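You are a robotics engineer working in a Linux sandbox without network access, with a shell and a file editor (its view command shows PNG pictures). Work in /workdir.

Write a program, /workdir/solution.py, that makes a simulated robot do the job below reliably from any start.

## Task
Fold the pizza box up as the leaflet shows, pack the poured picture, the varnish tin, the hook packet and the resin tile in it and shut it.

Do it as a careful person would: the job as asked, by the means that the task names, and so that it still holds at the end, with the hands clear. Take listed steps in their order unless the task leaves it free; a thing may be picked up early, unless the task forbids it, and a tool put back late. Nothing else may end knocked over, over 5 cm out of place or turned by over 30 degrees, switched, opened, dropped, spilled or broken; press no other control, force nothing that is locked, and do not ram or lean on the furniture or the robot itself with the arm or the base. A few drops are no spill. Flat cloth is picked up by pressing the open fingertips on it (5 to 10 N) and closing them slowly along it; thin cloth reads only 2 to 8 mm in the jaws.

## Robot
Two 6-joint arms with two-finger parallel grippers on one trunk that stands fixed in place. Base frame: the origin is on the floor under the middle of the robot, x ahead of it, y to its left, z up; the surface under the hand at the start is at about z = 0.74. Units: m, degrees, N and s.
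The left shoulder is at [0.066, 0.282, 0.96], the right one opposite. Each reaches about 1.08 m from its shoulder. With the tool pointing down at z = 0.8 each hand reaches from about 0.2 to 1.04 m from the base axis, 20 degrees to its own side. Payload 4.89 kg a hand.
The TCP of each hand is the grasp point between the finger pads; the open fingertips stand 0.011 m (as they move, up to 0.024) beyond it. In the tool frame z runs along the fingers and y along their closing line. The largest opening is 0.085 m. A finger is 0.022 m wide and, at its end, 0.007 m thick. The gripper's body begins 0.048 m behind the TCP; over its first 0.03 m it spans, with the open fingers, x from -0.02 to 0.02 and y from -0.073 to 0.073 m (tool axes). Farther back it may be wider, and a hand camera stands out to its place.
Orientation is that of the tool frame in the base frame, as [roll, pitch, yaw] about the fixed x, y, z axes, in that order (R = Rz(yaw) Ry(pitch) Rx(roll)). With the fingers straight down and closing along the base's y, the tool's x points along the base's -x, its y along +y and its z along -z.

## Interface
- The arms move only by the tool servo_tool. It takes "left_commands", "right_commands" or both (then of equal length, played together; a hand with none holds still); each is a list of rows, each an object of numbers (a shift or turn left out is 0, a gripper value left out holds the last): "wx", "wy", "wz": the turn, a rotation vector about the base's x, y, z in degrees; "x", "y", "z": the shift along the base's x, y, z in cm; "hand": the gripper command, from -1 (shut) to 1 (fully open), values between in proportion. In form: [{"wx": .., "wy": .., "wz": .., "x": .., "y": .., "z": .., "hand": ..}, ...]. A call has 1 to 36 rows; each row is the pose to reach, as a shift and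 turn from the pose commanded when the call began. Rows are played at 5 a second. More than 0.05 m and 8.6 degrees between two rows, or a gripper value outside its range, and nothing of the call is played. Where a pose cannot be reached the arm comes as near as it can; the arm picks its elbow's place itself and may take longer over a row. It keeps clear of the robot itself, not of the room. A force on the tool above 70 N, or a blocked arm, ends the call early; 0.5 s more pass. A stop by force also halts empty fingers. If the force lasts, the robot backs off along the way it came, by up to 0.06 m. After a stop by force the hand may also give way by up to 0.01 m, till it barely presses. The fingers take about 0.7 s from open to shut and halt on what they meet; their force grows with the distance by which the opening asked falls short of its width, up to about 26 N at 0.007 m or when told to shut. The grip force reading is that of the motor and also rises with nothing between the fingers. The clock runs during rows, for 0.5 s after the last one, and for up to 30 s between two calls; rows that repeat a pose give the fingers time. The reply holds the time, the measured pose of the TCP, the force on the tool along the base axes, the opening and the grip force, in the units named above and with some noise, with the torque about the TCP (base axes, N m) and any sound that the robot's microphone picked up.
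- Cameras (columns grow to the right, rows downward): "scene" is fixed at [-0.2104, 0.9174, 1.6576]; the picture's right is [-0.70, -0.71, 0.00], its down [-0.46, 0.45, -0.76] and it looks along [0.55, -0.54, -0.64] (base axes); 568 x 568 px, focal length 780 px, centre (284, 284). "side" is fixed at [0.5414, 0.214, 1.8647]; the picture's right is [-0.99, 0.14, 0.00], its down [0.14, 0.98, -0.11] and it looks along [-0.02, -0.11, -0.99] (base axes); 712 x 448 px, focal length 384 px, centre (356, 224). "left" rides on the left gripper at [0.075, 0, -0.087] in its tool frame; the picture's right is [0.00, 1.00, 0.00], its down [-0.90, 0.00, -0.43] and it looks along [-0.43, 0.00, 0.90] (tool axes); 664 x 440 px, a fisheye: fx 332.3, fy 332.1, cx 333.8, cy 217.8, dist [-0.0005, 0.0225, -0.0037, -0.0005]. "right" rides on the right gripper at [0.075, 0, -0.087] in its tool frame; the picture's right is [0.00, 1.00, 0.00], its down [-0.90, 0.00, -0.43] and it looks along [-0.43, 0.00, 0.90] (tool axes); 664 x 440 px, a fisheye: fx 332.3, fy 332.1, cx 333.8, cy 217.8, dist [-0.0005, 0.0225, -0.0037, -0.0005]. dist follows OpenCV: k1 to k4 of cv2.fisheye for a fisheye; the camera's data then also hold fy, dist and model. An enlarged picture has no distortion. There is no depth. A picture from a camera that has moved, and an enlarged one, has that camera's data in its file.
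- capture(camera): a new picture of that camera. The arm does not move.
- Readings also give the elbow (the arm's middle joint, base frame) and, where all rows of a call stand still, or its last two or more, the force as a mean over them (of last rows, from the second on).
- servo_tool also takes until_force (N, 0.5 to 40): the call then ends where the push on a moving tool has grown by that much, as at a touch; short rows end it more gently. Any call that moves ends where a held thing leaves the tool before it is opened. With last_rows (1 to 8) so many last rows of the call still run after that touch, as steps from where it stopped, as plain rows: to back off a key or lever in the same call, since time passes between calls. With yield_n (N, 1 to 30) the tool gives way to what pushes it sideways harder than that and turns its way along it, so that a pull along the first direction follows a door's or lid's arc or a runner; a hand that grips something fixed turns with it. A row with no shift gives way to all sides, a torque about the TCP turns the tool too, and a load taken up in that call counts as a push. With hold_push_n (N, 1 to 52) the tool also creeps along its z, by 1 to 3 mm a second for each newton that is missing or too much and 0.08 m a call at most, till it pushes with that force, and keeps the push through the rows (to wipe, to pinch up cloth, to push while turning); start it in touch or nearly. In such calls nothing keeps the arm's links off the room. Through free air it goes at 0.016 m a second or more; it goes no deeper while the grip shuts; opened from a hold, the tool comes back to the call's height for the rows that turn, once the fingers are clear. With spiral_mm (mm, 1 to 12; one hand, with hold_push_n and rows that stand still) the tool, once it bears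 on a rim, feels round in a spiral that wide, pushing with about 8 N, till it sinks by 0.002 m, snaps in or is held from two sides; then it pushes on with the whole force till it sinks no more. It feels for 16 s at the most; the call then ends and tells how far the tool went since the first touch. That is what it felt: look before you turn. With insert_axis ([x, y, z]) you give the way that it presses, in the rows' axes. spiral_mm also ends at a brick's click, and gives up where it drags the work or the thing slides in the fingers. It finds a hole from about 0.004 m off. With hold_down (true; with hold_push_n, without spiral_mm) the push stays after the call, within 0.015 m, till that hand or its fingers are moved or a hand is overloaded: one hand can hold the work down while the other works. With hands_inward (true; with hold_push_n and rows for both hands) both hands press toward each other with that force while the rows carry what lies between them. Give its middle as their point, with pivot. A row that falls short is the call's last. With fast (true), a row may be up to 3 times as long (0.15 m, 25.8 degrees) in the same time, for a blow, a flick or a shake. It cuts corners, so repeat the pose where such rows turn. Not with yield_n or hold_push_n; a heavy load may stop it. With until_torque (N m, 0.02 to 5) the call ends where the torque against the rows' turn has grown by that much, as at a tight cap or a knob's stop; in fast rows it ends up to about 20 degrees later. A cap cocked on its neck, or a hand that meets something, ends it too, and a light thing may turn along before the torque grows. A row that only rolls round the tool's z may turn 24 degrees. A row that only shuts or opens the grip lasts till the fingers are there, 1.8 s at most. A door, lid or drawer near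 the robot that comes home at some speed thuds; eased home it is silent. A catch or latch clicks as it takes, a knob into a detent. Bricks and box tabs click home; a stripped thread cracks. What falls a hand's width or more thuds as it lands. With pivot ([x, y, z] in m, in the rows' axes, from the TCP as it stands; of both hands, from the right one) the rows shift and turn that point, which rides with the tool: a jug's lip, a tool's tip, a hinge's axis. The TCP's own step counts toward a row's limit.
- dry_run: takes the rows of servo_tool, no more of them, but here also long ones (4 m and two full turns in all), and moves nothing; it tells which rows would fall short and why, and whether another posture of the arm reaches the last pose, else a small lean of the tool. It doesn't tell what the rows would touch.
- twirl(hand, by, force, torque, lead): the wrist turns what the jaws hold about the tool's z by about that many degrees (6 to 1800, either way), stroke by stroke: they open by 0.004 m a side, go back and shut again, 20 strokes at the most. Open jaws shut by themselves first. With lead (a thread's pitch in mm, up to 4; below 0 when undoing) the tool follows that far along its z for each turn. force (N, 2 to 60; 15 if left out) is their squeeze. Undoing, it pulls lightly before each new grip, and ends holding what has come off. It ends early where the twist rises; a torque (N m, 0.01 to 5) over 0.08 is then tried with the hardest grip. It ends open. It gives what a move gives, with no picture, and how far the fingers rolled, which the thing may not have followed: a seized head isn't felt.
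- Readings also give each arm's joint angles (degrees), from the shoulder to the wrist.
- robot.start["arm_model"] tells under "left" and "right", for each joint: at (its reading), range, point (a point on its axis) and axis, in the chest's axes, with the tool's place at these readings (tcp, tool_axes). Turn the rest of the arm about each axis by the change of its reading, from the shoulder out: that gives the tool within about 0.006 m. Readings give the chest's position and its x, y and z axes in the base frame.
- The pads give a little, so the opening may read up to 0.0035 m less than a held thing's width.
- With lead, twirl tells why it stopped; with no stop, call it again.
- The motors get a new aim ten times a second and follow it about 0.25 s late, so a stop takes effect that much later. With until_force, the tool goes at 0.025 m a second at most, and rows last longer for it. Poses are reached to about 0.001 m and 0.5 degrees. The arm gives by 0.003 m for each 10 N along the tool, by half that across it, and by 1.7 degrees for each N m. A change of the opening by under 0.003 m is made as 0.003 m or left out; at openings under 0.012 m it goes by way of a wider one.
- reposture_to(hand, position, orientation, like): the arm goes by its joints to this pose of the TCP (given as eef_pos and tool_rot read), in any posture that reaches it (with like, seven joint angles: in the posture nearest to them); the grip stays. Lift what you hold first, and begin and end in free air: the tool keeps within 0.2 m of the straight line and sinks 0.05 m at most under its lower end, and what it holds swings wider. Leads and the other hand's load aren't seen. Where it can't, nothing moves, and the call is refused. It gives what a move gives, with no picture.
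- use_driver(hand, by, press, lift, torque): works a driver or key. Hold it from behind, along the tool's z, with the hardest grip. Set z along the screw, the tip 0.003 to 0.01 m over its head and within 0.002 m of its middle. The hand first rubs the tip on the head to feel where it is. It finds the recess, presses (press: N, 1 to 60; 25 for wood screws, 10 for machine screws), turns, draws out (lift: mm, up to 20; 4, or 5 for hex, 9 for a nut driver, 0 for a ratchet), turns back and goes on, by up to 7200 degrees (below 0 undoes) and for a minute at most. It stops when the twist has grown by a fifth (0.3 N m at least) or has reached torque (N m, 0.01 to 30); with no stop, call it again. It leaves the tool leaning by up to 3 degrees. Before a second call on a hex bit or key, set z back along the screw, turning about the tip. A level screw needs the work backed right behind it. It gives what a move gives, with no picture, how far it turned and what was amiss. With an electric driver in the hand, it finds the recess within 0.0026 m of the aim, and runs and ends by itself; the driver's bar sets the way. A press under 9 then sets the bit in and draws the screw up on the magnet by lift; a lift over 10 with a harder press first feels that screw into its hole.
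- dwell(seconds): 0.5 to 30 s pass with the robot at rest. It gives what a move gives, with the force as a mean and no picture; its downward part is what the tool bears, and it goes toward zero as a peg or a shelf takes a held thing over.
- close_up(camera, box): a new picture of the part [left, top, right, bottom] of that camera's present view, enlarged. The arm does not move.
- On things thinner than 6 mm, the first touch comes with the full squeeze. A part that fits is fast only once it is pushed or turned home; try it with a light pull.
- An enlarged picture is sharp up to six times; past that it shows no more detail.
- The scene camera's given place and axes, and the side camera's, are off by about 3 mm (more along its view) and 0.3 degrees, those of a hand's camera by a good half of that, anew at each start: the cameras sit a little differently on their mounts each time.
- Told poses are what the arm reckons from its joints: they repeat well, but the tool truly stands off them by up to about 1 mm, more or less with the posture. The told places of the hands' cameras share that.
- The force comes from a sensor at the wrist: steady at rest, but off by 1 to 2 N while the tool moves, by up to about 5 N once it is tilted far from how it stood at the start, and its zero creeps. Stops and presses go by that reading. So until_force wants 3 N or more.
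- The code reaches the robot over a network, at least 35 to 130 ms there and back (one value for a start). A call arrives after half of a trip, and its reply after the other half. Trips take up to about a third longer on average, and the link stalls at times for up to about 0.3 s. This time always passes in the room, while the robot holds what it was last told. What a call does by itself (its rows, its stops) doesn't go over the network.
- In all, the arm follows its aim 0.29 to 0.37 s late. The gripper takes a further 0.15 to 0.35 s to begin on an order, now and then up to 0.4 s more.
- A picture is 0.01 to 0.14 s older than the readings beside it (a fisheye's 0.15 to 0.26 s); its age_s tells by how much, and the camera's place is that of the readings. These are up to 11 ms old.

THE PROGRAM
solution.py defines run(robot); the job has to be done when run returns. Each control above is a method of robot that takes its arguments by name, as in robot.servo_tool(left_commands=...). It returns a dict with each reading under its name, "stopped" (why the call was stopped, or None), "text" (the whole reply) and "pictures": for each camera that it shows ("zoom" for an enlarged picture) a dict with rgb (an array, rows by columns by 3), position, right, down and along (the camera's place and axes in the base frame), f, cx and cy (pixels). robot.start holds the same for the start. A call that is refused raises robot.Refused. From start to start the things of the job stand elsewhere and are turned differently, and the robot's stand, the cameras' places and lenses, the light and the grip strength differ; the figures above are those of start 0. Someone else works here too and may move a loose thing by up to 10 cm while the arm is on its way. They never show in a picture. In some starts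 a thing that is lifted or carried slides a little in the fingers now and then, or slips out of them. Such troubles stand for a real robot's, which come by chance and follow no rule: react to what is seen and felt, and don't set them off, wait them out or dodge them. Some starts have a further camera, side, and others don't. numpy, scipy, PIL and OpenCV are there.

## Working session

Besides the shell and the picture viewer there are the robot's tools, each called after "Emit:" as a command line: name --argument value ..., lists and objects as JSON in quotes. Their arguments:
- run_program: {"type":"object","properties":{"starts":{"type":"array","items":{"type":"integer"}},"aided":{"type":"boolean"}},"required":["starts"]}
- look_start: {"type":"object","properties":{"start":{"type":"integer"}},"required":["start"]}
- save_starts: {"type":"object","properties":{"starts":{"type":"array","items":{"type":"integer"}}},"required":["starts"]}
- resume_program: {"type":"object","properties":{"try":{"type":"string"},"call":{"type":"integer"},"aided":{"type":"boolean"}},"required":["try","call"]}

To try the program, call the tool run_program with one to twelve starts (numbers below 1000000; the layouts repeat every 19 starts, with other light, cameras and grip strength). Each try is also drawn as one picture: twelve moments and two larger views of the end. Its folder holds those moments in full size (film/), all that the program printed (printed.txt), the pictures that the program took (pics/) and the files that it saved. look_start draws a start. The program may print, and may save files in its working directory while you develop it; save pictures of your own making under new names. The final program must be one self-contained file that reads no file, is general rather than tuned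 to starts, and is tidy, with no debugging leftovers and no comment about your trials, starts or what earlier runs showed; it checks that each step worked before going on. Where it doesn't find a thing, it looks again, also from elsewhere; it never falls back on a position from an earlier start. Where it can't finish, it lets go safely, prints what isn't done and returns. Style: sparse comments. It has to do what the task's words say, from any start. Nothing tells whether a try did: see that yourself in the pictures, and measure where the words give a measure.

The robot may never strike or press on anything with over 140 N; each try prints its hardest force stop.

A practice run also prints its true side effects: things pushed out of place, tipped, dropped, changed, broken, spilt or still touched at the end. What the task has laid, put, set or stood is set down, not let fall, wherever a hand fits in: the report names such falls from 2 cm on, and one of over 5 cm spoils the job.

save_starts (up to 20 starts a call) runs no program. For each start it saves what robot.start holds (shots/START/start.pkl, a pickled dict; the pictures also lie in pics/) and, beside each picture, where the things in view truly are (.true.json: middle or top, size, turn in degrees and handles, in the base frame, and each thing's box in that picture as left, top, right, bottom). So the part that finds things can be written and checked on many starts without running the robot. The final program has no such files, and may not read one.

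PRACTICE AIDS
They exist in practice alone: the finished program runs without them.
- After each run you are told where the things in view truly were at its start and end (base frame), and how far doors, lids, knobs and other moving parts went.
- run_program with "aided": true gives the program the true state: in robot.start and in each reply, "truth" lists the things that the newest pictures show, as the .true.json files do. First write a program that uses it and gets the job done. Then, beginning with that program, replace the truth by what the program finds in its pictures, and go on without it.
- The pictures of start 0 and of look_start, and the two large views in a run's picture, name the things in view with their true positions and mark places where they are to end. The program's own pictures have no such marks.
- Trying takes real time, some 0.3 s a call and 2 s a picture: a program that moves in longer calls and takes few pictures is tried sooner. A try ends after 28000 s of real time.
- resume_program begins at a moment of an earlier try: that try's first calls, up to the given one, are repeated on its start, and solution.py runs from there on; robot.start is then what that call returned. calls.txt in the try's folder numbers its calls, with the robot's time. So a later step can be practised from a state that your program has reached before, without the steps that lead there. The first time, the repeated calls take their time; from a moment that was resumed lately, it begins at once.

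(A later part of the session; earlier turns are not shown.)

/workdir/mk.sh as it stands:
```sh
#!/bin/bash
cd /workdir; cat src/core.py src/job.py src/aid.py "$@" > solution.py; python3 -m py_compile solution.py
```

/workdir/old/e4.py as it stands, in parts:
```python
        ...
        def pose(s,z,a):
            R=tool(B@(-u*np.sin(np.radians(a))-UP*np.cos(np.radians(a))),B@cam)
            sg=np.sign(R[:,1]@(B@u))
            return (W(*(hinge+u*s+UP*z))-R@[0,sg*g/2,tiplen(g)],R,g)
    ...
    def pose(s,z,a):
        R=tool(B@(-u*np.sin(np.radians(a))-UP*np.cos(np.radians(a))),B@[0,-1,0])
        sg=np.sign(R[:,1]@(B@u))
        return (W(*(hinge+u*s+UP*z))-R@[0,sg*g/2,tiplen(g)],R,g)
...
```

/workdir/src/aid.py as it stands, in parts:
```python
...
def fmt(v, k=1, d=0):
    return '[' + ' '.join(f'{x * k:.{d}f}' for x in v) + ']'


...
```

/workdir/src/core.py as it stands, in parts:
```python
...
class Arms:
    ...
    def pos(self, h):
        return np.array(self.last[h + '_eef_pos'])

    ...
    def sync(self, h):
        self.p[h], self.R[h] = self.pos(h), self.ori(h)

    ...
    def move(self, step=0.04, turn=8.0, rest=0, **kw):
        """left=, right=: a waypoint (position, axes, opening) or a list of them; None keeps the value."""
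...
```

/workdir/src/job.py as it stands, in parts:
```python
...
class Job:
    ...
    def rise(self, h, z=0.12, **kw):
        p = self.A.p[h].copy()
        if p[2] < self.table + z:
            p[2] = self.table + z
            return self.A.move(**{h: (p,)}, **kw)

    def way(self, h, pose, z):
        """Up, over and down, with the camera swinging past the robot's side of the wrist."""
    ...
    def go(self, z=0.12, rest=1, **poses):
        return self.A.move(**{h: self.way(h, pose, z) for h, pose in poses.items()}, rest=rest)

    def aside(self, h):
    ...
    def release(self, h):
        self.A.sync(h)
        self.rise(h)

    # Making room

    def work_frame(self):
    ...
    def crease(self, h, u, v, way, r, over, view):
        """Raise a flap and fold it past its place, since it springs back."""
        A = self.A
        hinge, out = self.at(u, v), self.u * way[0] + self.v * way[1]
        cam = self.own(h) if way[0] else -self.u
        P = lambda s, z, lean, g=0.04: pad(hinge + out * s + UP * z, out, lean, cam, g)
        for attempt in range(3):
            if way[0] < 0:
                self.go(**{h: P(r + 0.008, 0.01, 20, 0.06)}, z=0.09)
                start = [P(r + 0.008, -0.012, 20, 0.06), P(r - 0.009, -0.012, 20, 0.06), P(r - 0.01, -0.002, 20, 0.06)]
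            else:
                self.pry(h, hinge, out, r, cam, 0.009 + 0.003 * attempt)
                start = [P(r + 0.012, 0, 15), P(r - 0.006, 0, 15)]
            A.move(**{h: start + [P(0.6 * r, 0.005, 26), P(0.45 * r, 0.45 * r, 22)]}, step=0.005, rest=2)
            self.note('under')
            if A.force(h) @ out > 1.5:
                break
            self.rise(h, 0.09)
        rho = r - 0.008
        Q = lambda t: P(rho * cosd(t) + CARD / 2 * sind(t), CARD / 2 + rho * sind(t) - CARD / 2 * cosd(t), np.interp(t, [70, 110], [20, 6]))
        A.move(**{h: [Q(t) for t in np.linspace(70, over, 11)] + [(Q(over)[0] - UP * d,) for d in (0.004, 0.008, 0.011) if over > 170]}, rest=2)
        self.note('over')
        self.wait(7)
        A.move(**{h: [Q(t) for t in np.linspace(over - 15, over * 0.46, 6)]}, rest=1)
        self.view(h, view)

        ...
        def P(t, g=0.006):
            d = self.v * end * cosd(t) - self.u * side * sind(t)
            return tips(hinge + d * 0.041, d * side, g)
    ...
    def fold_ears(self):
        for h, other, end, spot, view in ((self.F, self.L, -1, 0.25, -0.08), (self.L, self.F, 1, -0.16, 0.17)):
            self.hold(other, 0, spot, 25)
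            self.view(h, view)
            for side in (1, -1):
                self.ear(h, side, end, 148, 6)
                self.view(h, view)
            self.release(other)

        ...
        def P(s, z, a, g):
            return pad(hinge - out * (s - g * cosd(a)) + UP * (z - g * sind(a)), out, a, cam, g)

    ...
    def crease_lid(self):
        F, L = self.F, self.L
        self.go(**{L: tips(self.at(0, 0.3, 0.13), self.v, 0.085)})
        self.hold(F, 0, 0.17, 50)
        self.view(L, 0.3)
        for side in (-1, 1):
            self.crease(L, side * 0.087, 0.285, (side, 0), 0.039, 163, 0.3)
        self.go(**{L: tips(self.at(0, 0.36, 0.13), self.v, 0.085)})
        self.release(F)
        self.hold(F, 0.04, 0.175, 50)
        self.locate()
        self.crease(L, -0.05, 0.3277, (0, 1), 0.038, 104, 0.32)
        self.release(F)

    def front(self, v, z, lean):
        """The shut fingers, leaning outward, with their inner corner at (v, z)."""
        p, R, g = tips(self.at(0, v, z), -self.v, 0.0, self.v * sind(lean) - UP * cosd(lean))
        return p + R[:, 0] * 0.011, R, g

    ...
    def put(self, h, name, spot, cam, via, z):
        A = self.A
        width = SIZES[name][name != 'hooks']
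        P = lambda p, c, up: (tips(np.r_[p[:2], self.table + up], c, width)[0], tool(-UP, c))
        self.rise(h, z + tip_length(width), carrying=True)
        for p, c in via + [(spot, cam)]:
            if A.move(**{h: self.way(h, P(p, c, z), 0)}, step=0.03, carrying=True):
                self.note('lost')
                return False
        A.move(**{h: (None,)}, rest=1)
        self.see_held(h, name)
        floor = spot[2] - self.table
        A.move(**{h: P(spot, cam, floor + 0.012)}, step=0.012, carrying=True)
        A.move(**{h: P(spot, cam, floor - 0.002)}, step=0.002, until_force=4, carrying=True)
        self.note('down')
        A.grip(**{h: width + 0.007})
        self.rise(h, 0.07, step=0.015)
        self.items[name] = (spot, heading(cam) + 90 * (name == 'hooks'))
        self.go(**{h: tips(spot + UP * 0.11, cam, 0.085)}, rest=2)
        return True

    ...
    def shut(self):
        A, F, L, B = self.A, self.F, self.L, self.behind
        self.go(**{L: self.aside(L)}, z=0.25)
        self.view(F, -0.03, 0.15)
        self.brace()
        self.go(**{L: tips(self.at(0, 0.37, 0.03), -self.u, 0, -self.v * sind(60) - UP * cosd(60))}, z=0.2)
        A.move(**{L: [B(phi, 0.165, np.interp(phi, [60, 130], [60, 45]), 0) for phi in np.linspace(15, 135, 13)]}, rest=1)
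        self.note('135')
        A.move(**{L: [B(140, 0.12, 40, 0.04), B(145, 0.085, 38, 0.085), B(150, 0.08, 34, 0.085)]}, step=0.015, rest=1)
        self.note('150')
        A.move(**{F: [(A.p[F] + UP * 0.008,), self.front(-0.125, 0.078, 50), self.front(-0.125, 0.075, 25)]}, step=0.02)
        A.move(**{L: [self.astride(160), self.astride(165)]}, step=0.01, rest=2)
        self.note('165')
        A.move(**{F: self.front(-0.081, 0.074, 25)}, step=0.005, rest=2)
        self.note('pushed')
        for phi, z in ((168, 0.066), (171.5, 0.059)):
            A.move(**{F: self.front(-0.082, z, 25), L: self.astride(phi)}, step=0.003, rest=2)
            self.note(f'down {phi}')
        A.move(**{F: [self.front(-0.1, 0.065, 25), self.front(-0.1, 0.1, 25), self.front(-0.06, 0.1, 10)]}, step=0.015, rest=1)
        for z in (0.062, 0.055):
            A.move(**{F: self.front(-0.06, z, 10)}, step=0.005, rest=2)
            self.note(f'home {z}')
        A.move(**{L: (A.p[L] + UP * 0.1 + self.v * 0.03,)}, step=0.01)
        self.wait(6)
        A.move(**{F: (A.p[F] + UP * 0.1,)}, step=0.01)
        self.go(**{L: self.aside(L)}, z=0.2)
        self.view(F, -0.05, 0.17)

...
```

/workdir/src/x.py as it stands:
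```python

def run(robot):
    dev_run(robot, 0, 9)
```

View /workdir/v/m.jpg

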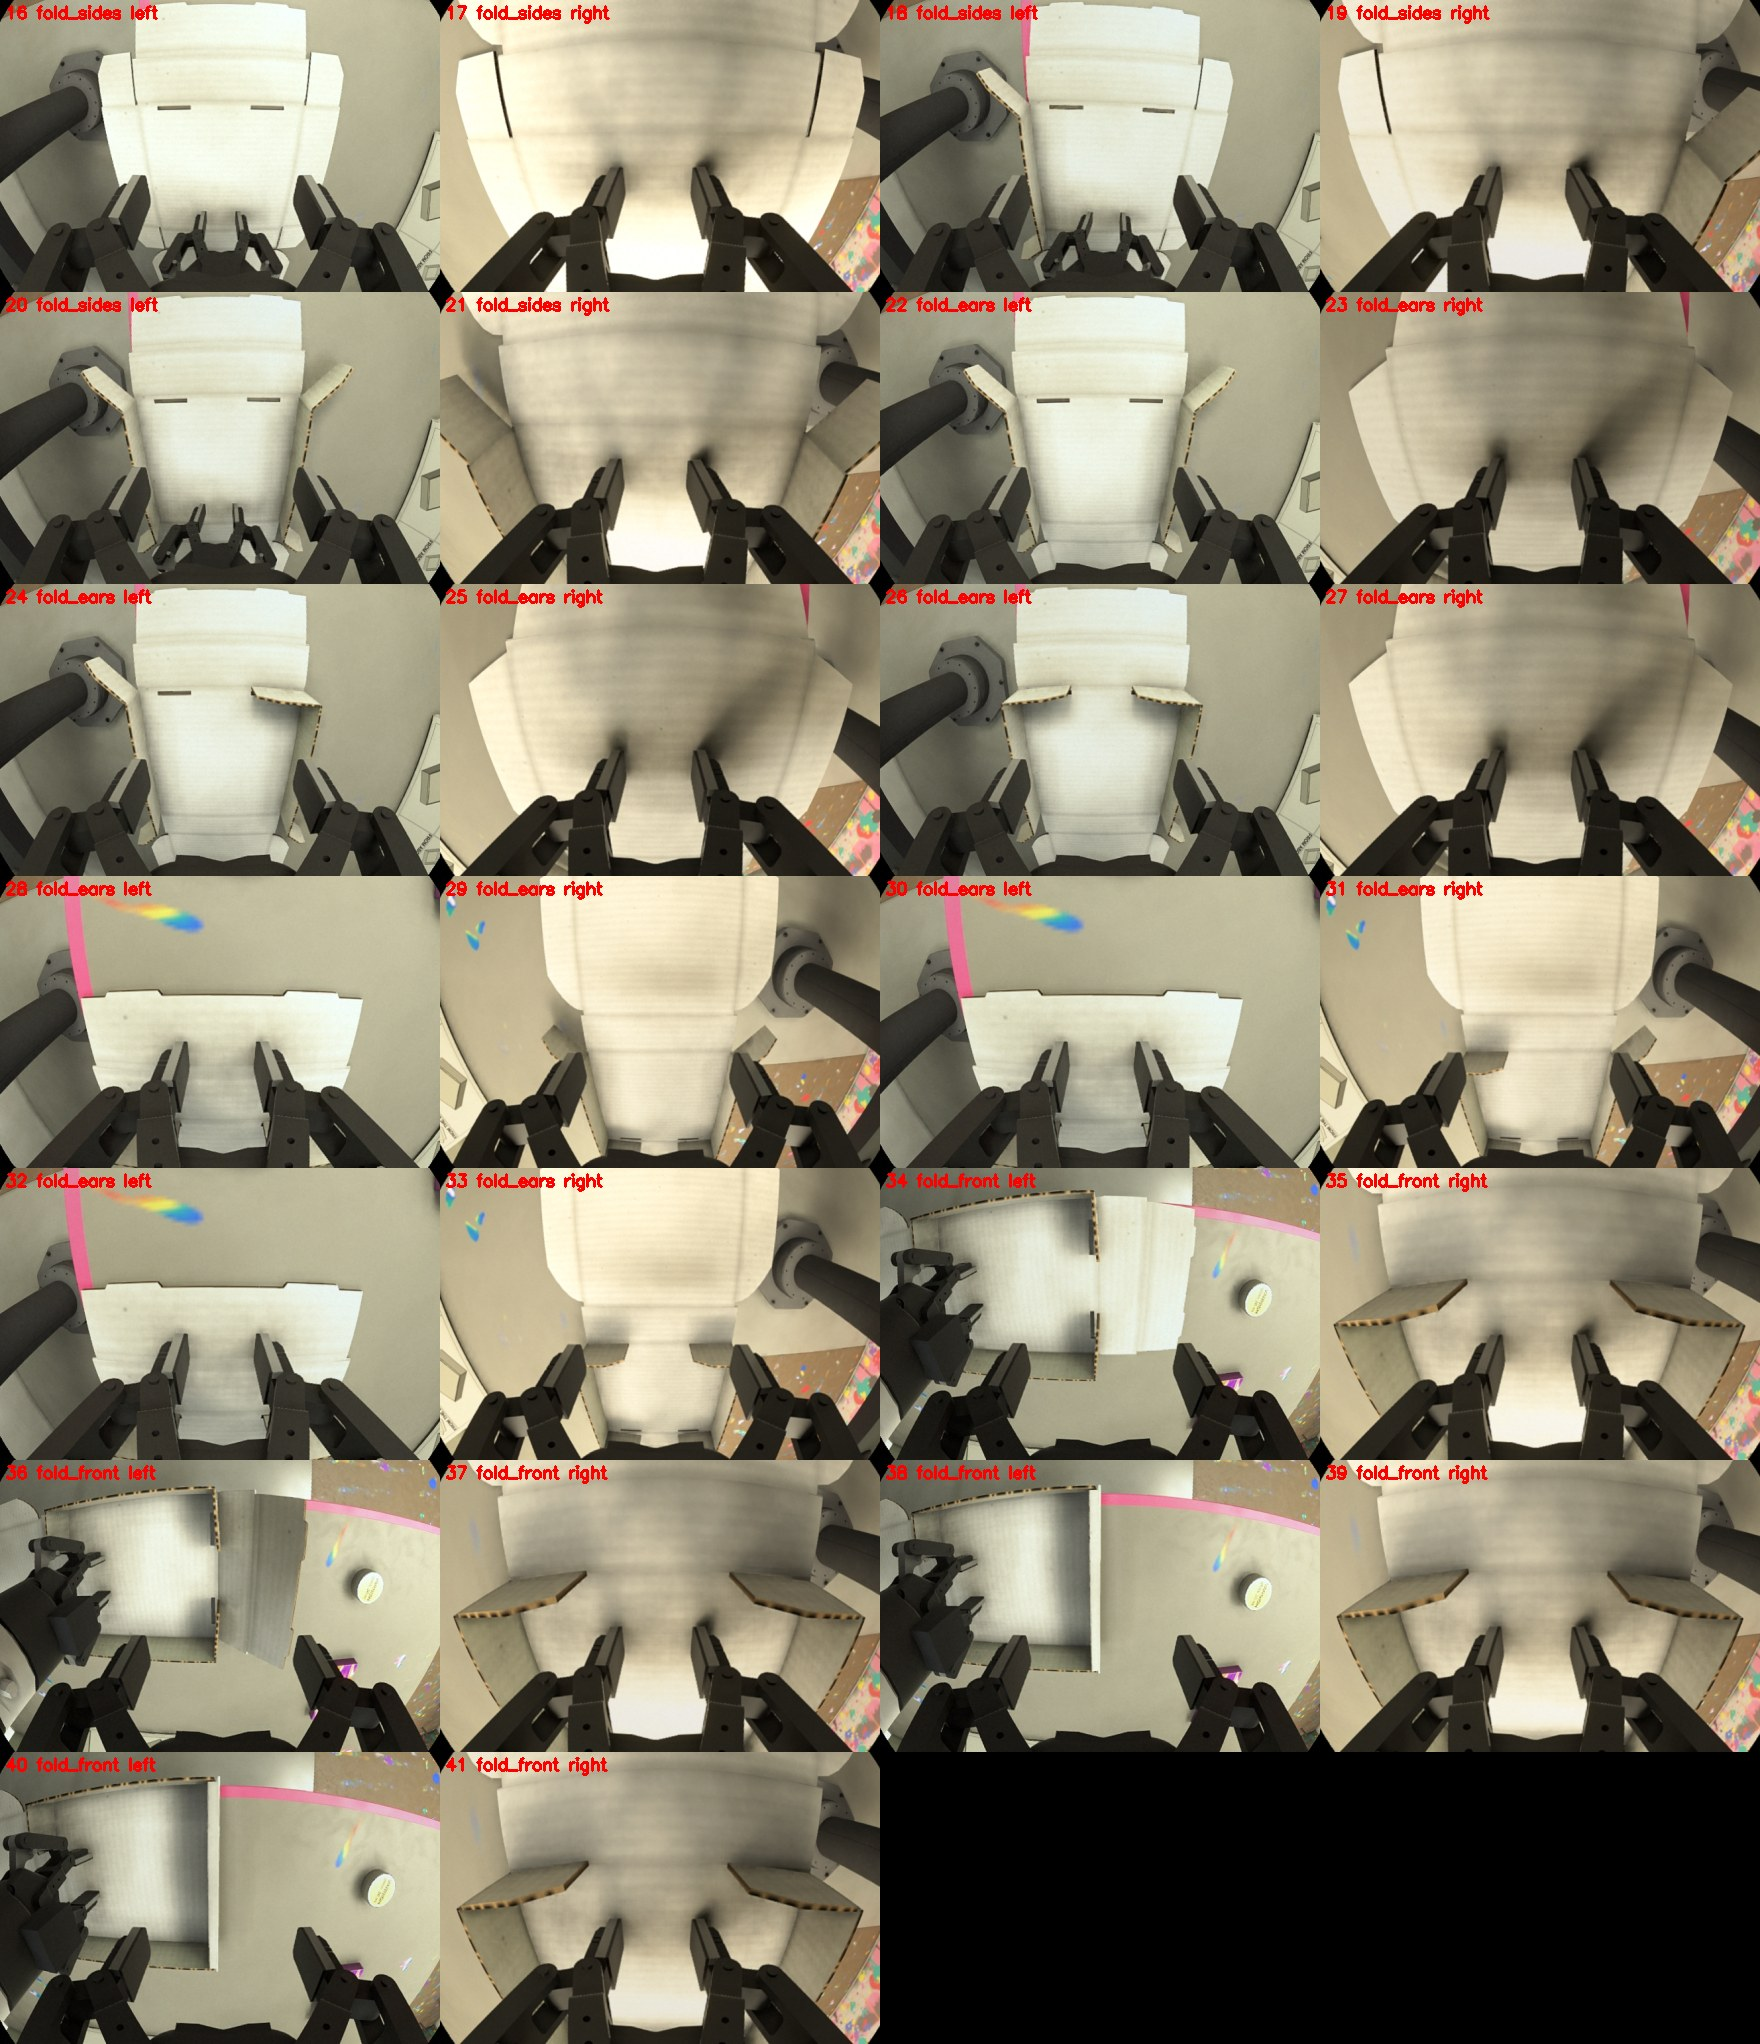

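View /workdir/v/m2.jpg

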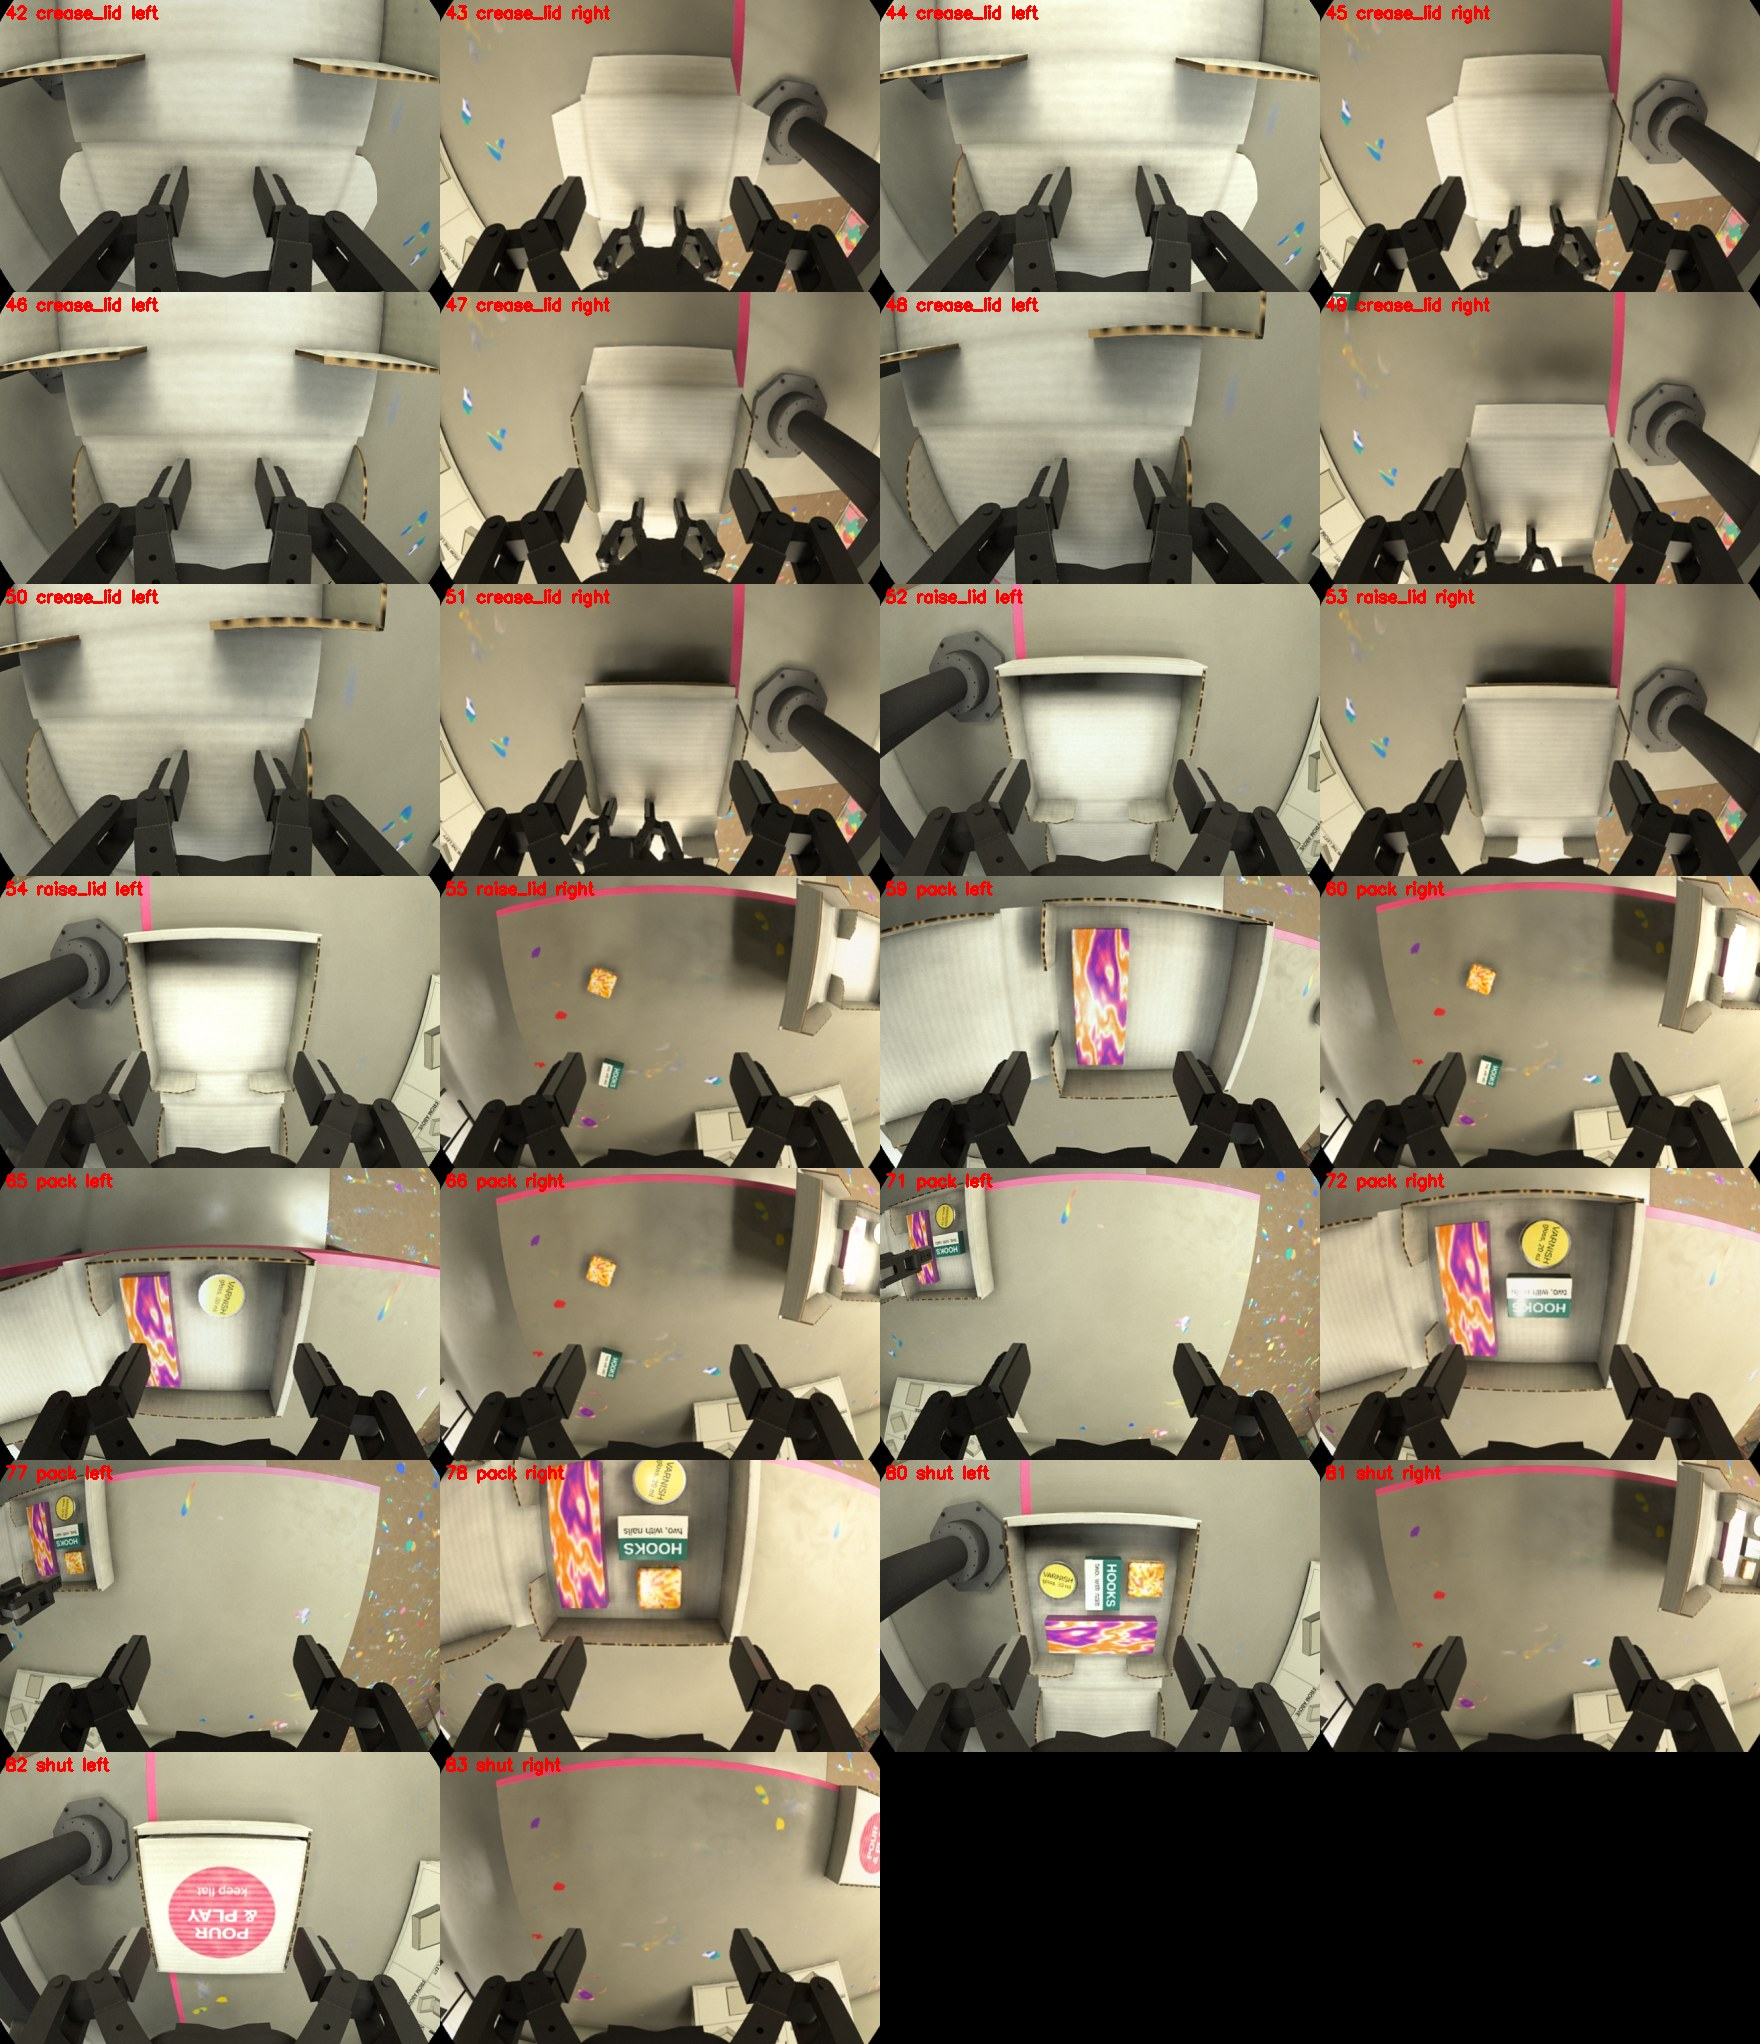

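```bash
cd /workdir && python3 - <<'E'
import re
s=open('src/job.py').read()
s=s.replace("""        return self.A.move(**{h: self.way(h, pose, z) for h, pose in poses.items()}, rest=rest)
""","""        A = self.A
        stop = A.move(**{h: self.way(h, pose, z) for h, pose in poses.items()}, rest=rest)
        astray = {h: pose for h, pose in poses.items() if np.linalg.norm(A.pos(h) - pose[0]) > 0.002}
        if astray and not stop:
            self.note('ASTRAY ' + ' '.join(fmt(A.pos(h) - q[0], 1000) for h, q in astray.items()))
            for h in astray:
                A.sync(h)
            stop = A.move(**astray, rest=rest + 1)
        return stop
""")
s=s.replace("""        self.A.sync(h)
        self.rise(h)

    # Making""","""        self.A.sync(h)
        self.rise(h, rest=2)
        self.A.sync(h)

    # Making""")
s=s.replace("(self.L, self.F, 1, -0.16, 0.17)","(self.L, self.F, 1, -0.16, 0.11)")
s=s.replace("0.039, 163, 0.3)","0.039, 169, 0.3)")
s=s.replace("for phi, z in ((168, 0.066), (171.5, 0.059)):","for phi, z in ((168, 0.066), (171.5, 0.06), (176, 0.059)):")
s=s.replace("""        for z in (0.062, 0.055):
            A.move(**{F: self.front(-0.06, z, 10)}, step=0.005, rest=2)
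            self.note(f'home {z}')
""","""        A.move(**{F: self.front(-0.06, 0.054, 10)}, step=0.003, rest=2, until_force=15)
        self.note('home')
""")
s=s.replace("""        A.move(**{h: P(spot, cam, floor + 0.012)}, step=0.012, carrying=True)
        A.move(**{h: P(spot, cam, floor - 0.002)}, step=0.002, until_force=4, carrying=True)
""","""        A.move(**{h: P(spot, cam, floor - 0.002)}, step=0.003, until_force=4, carrying=True)
""")
open('src/job.py','w').write(s)
E
./mk.sh src/x.py
```

```text
(no output)
```

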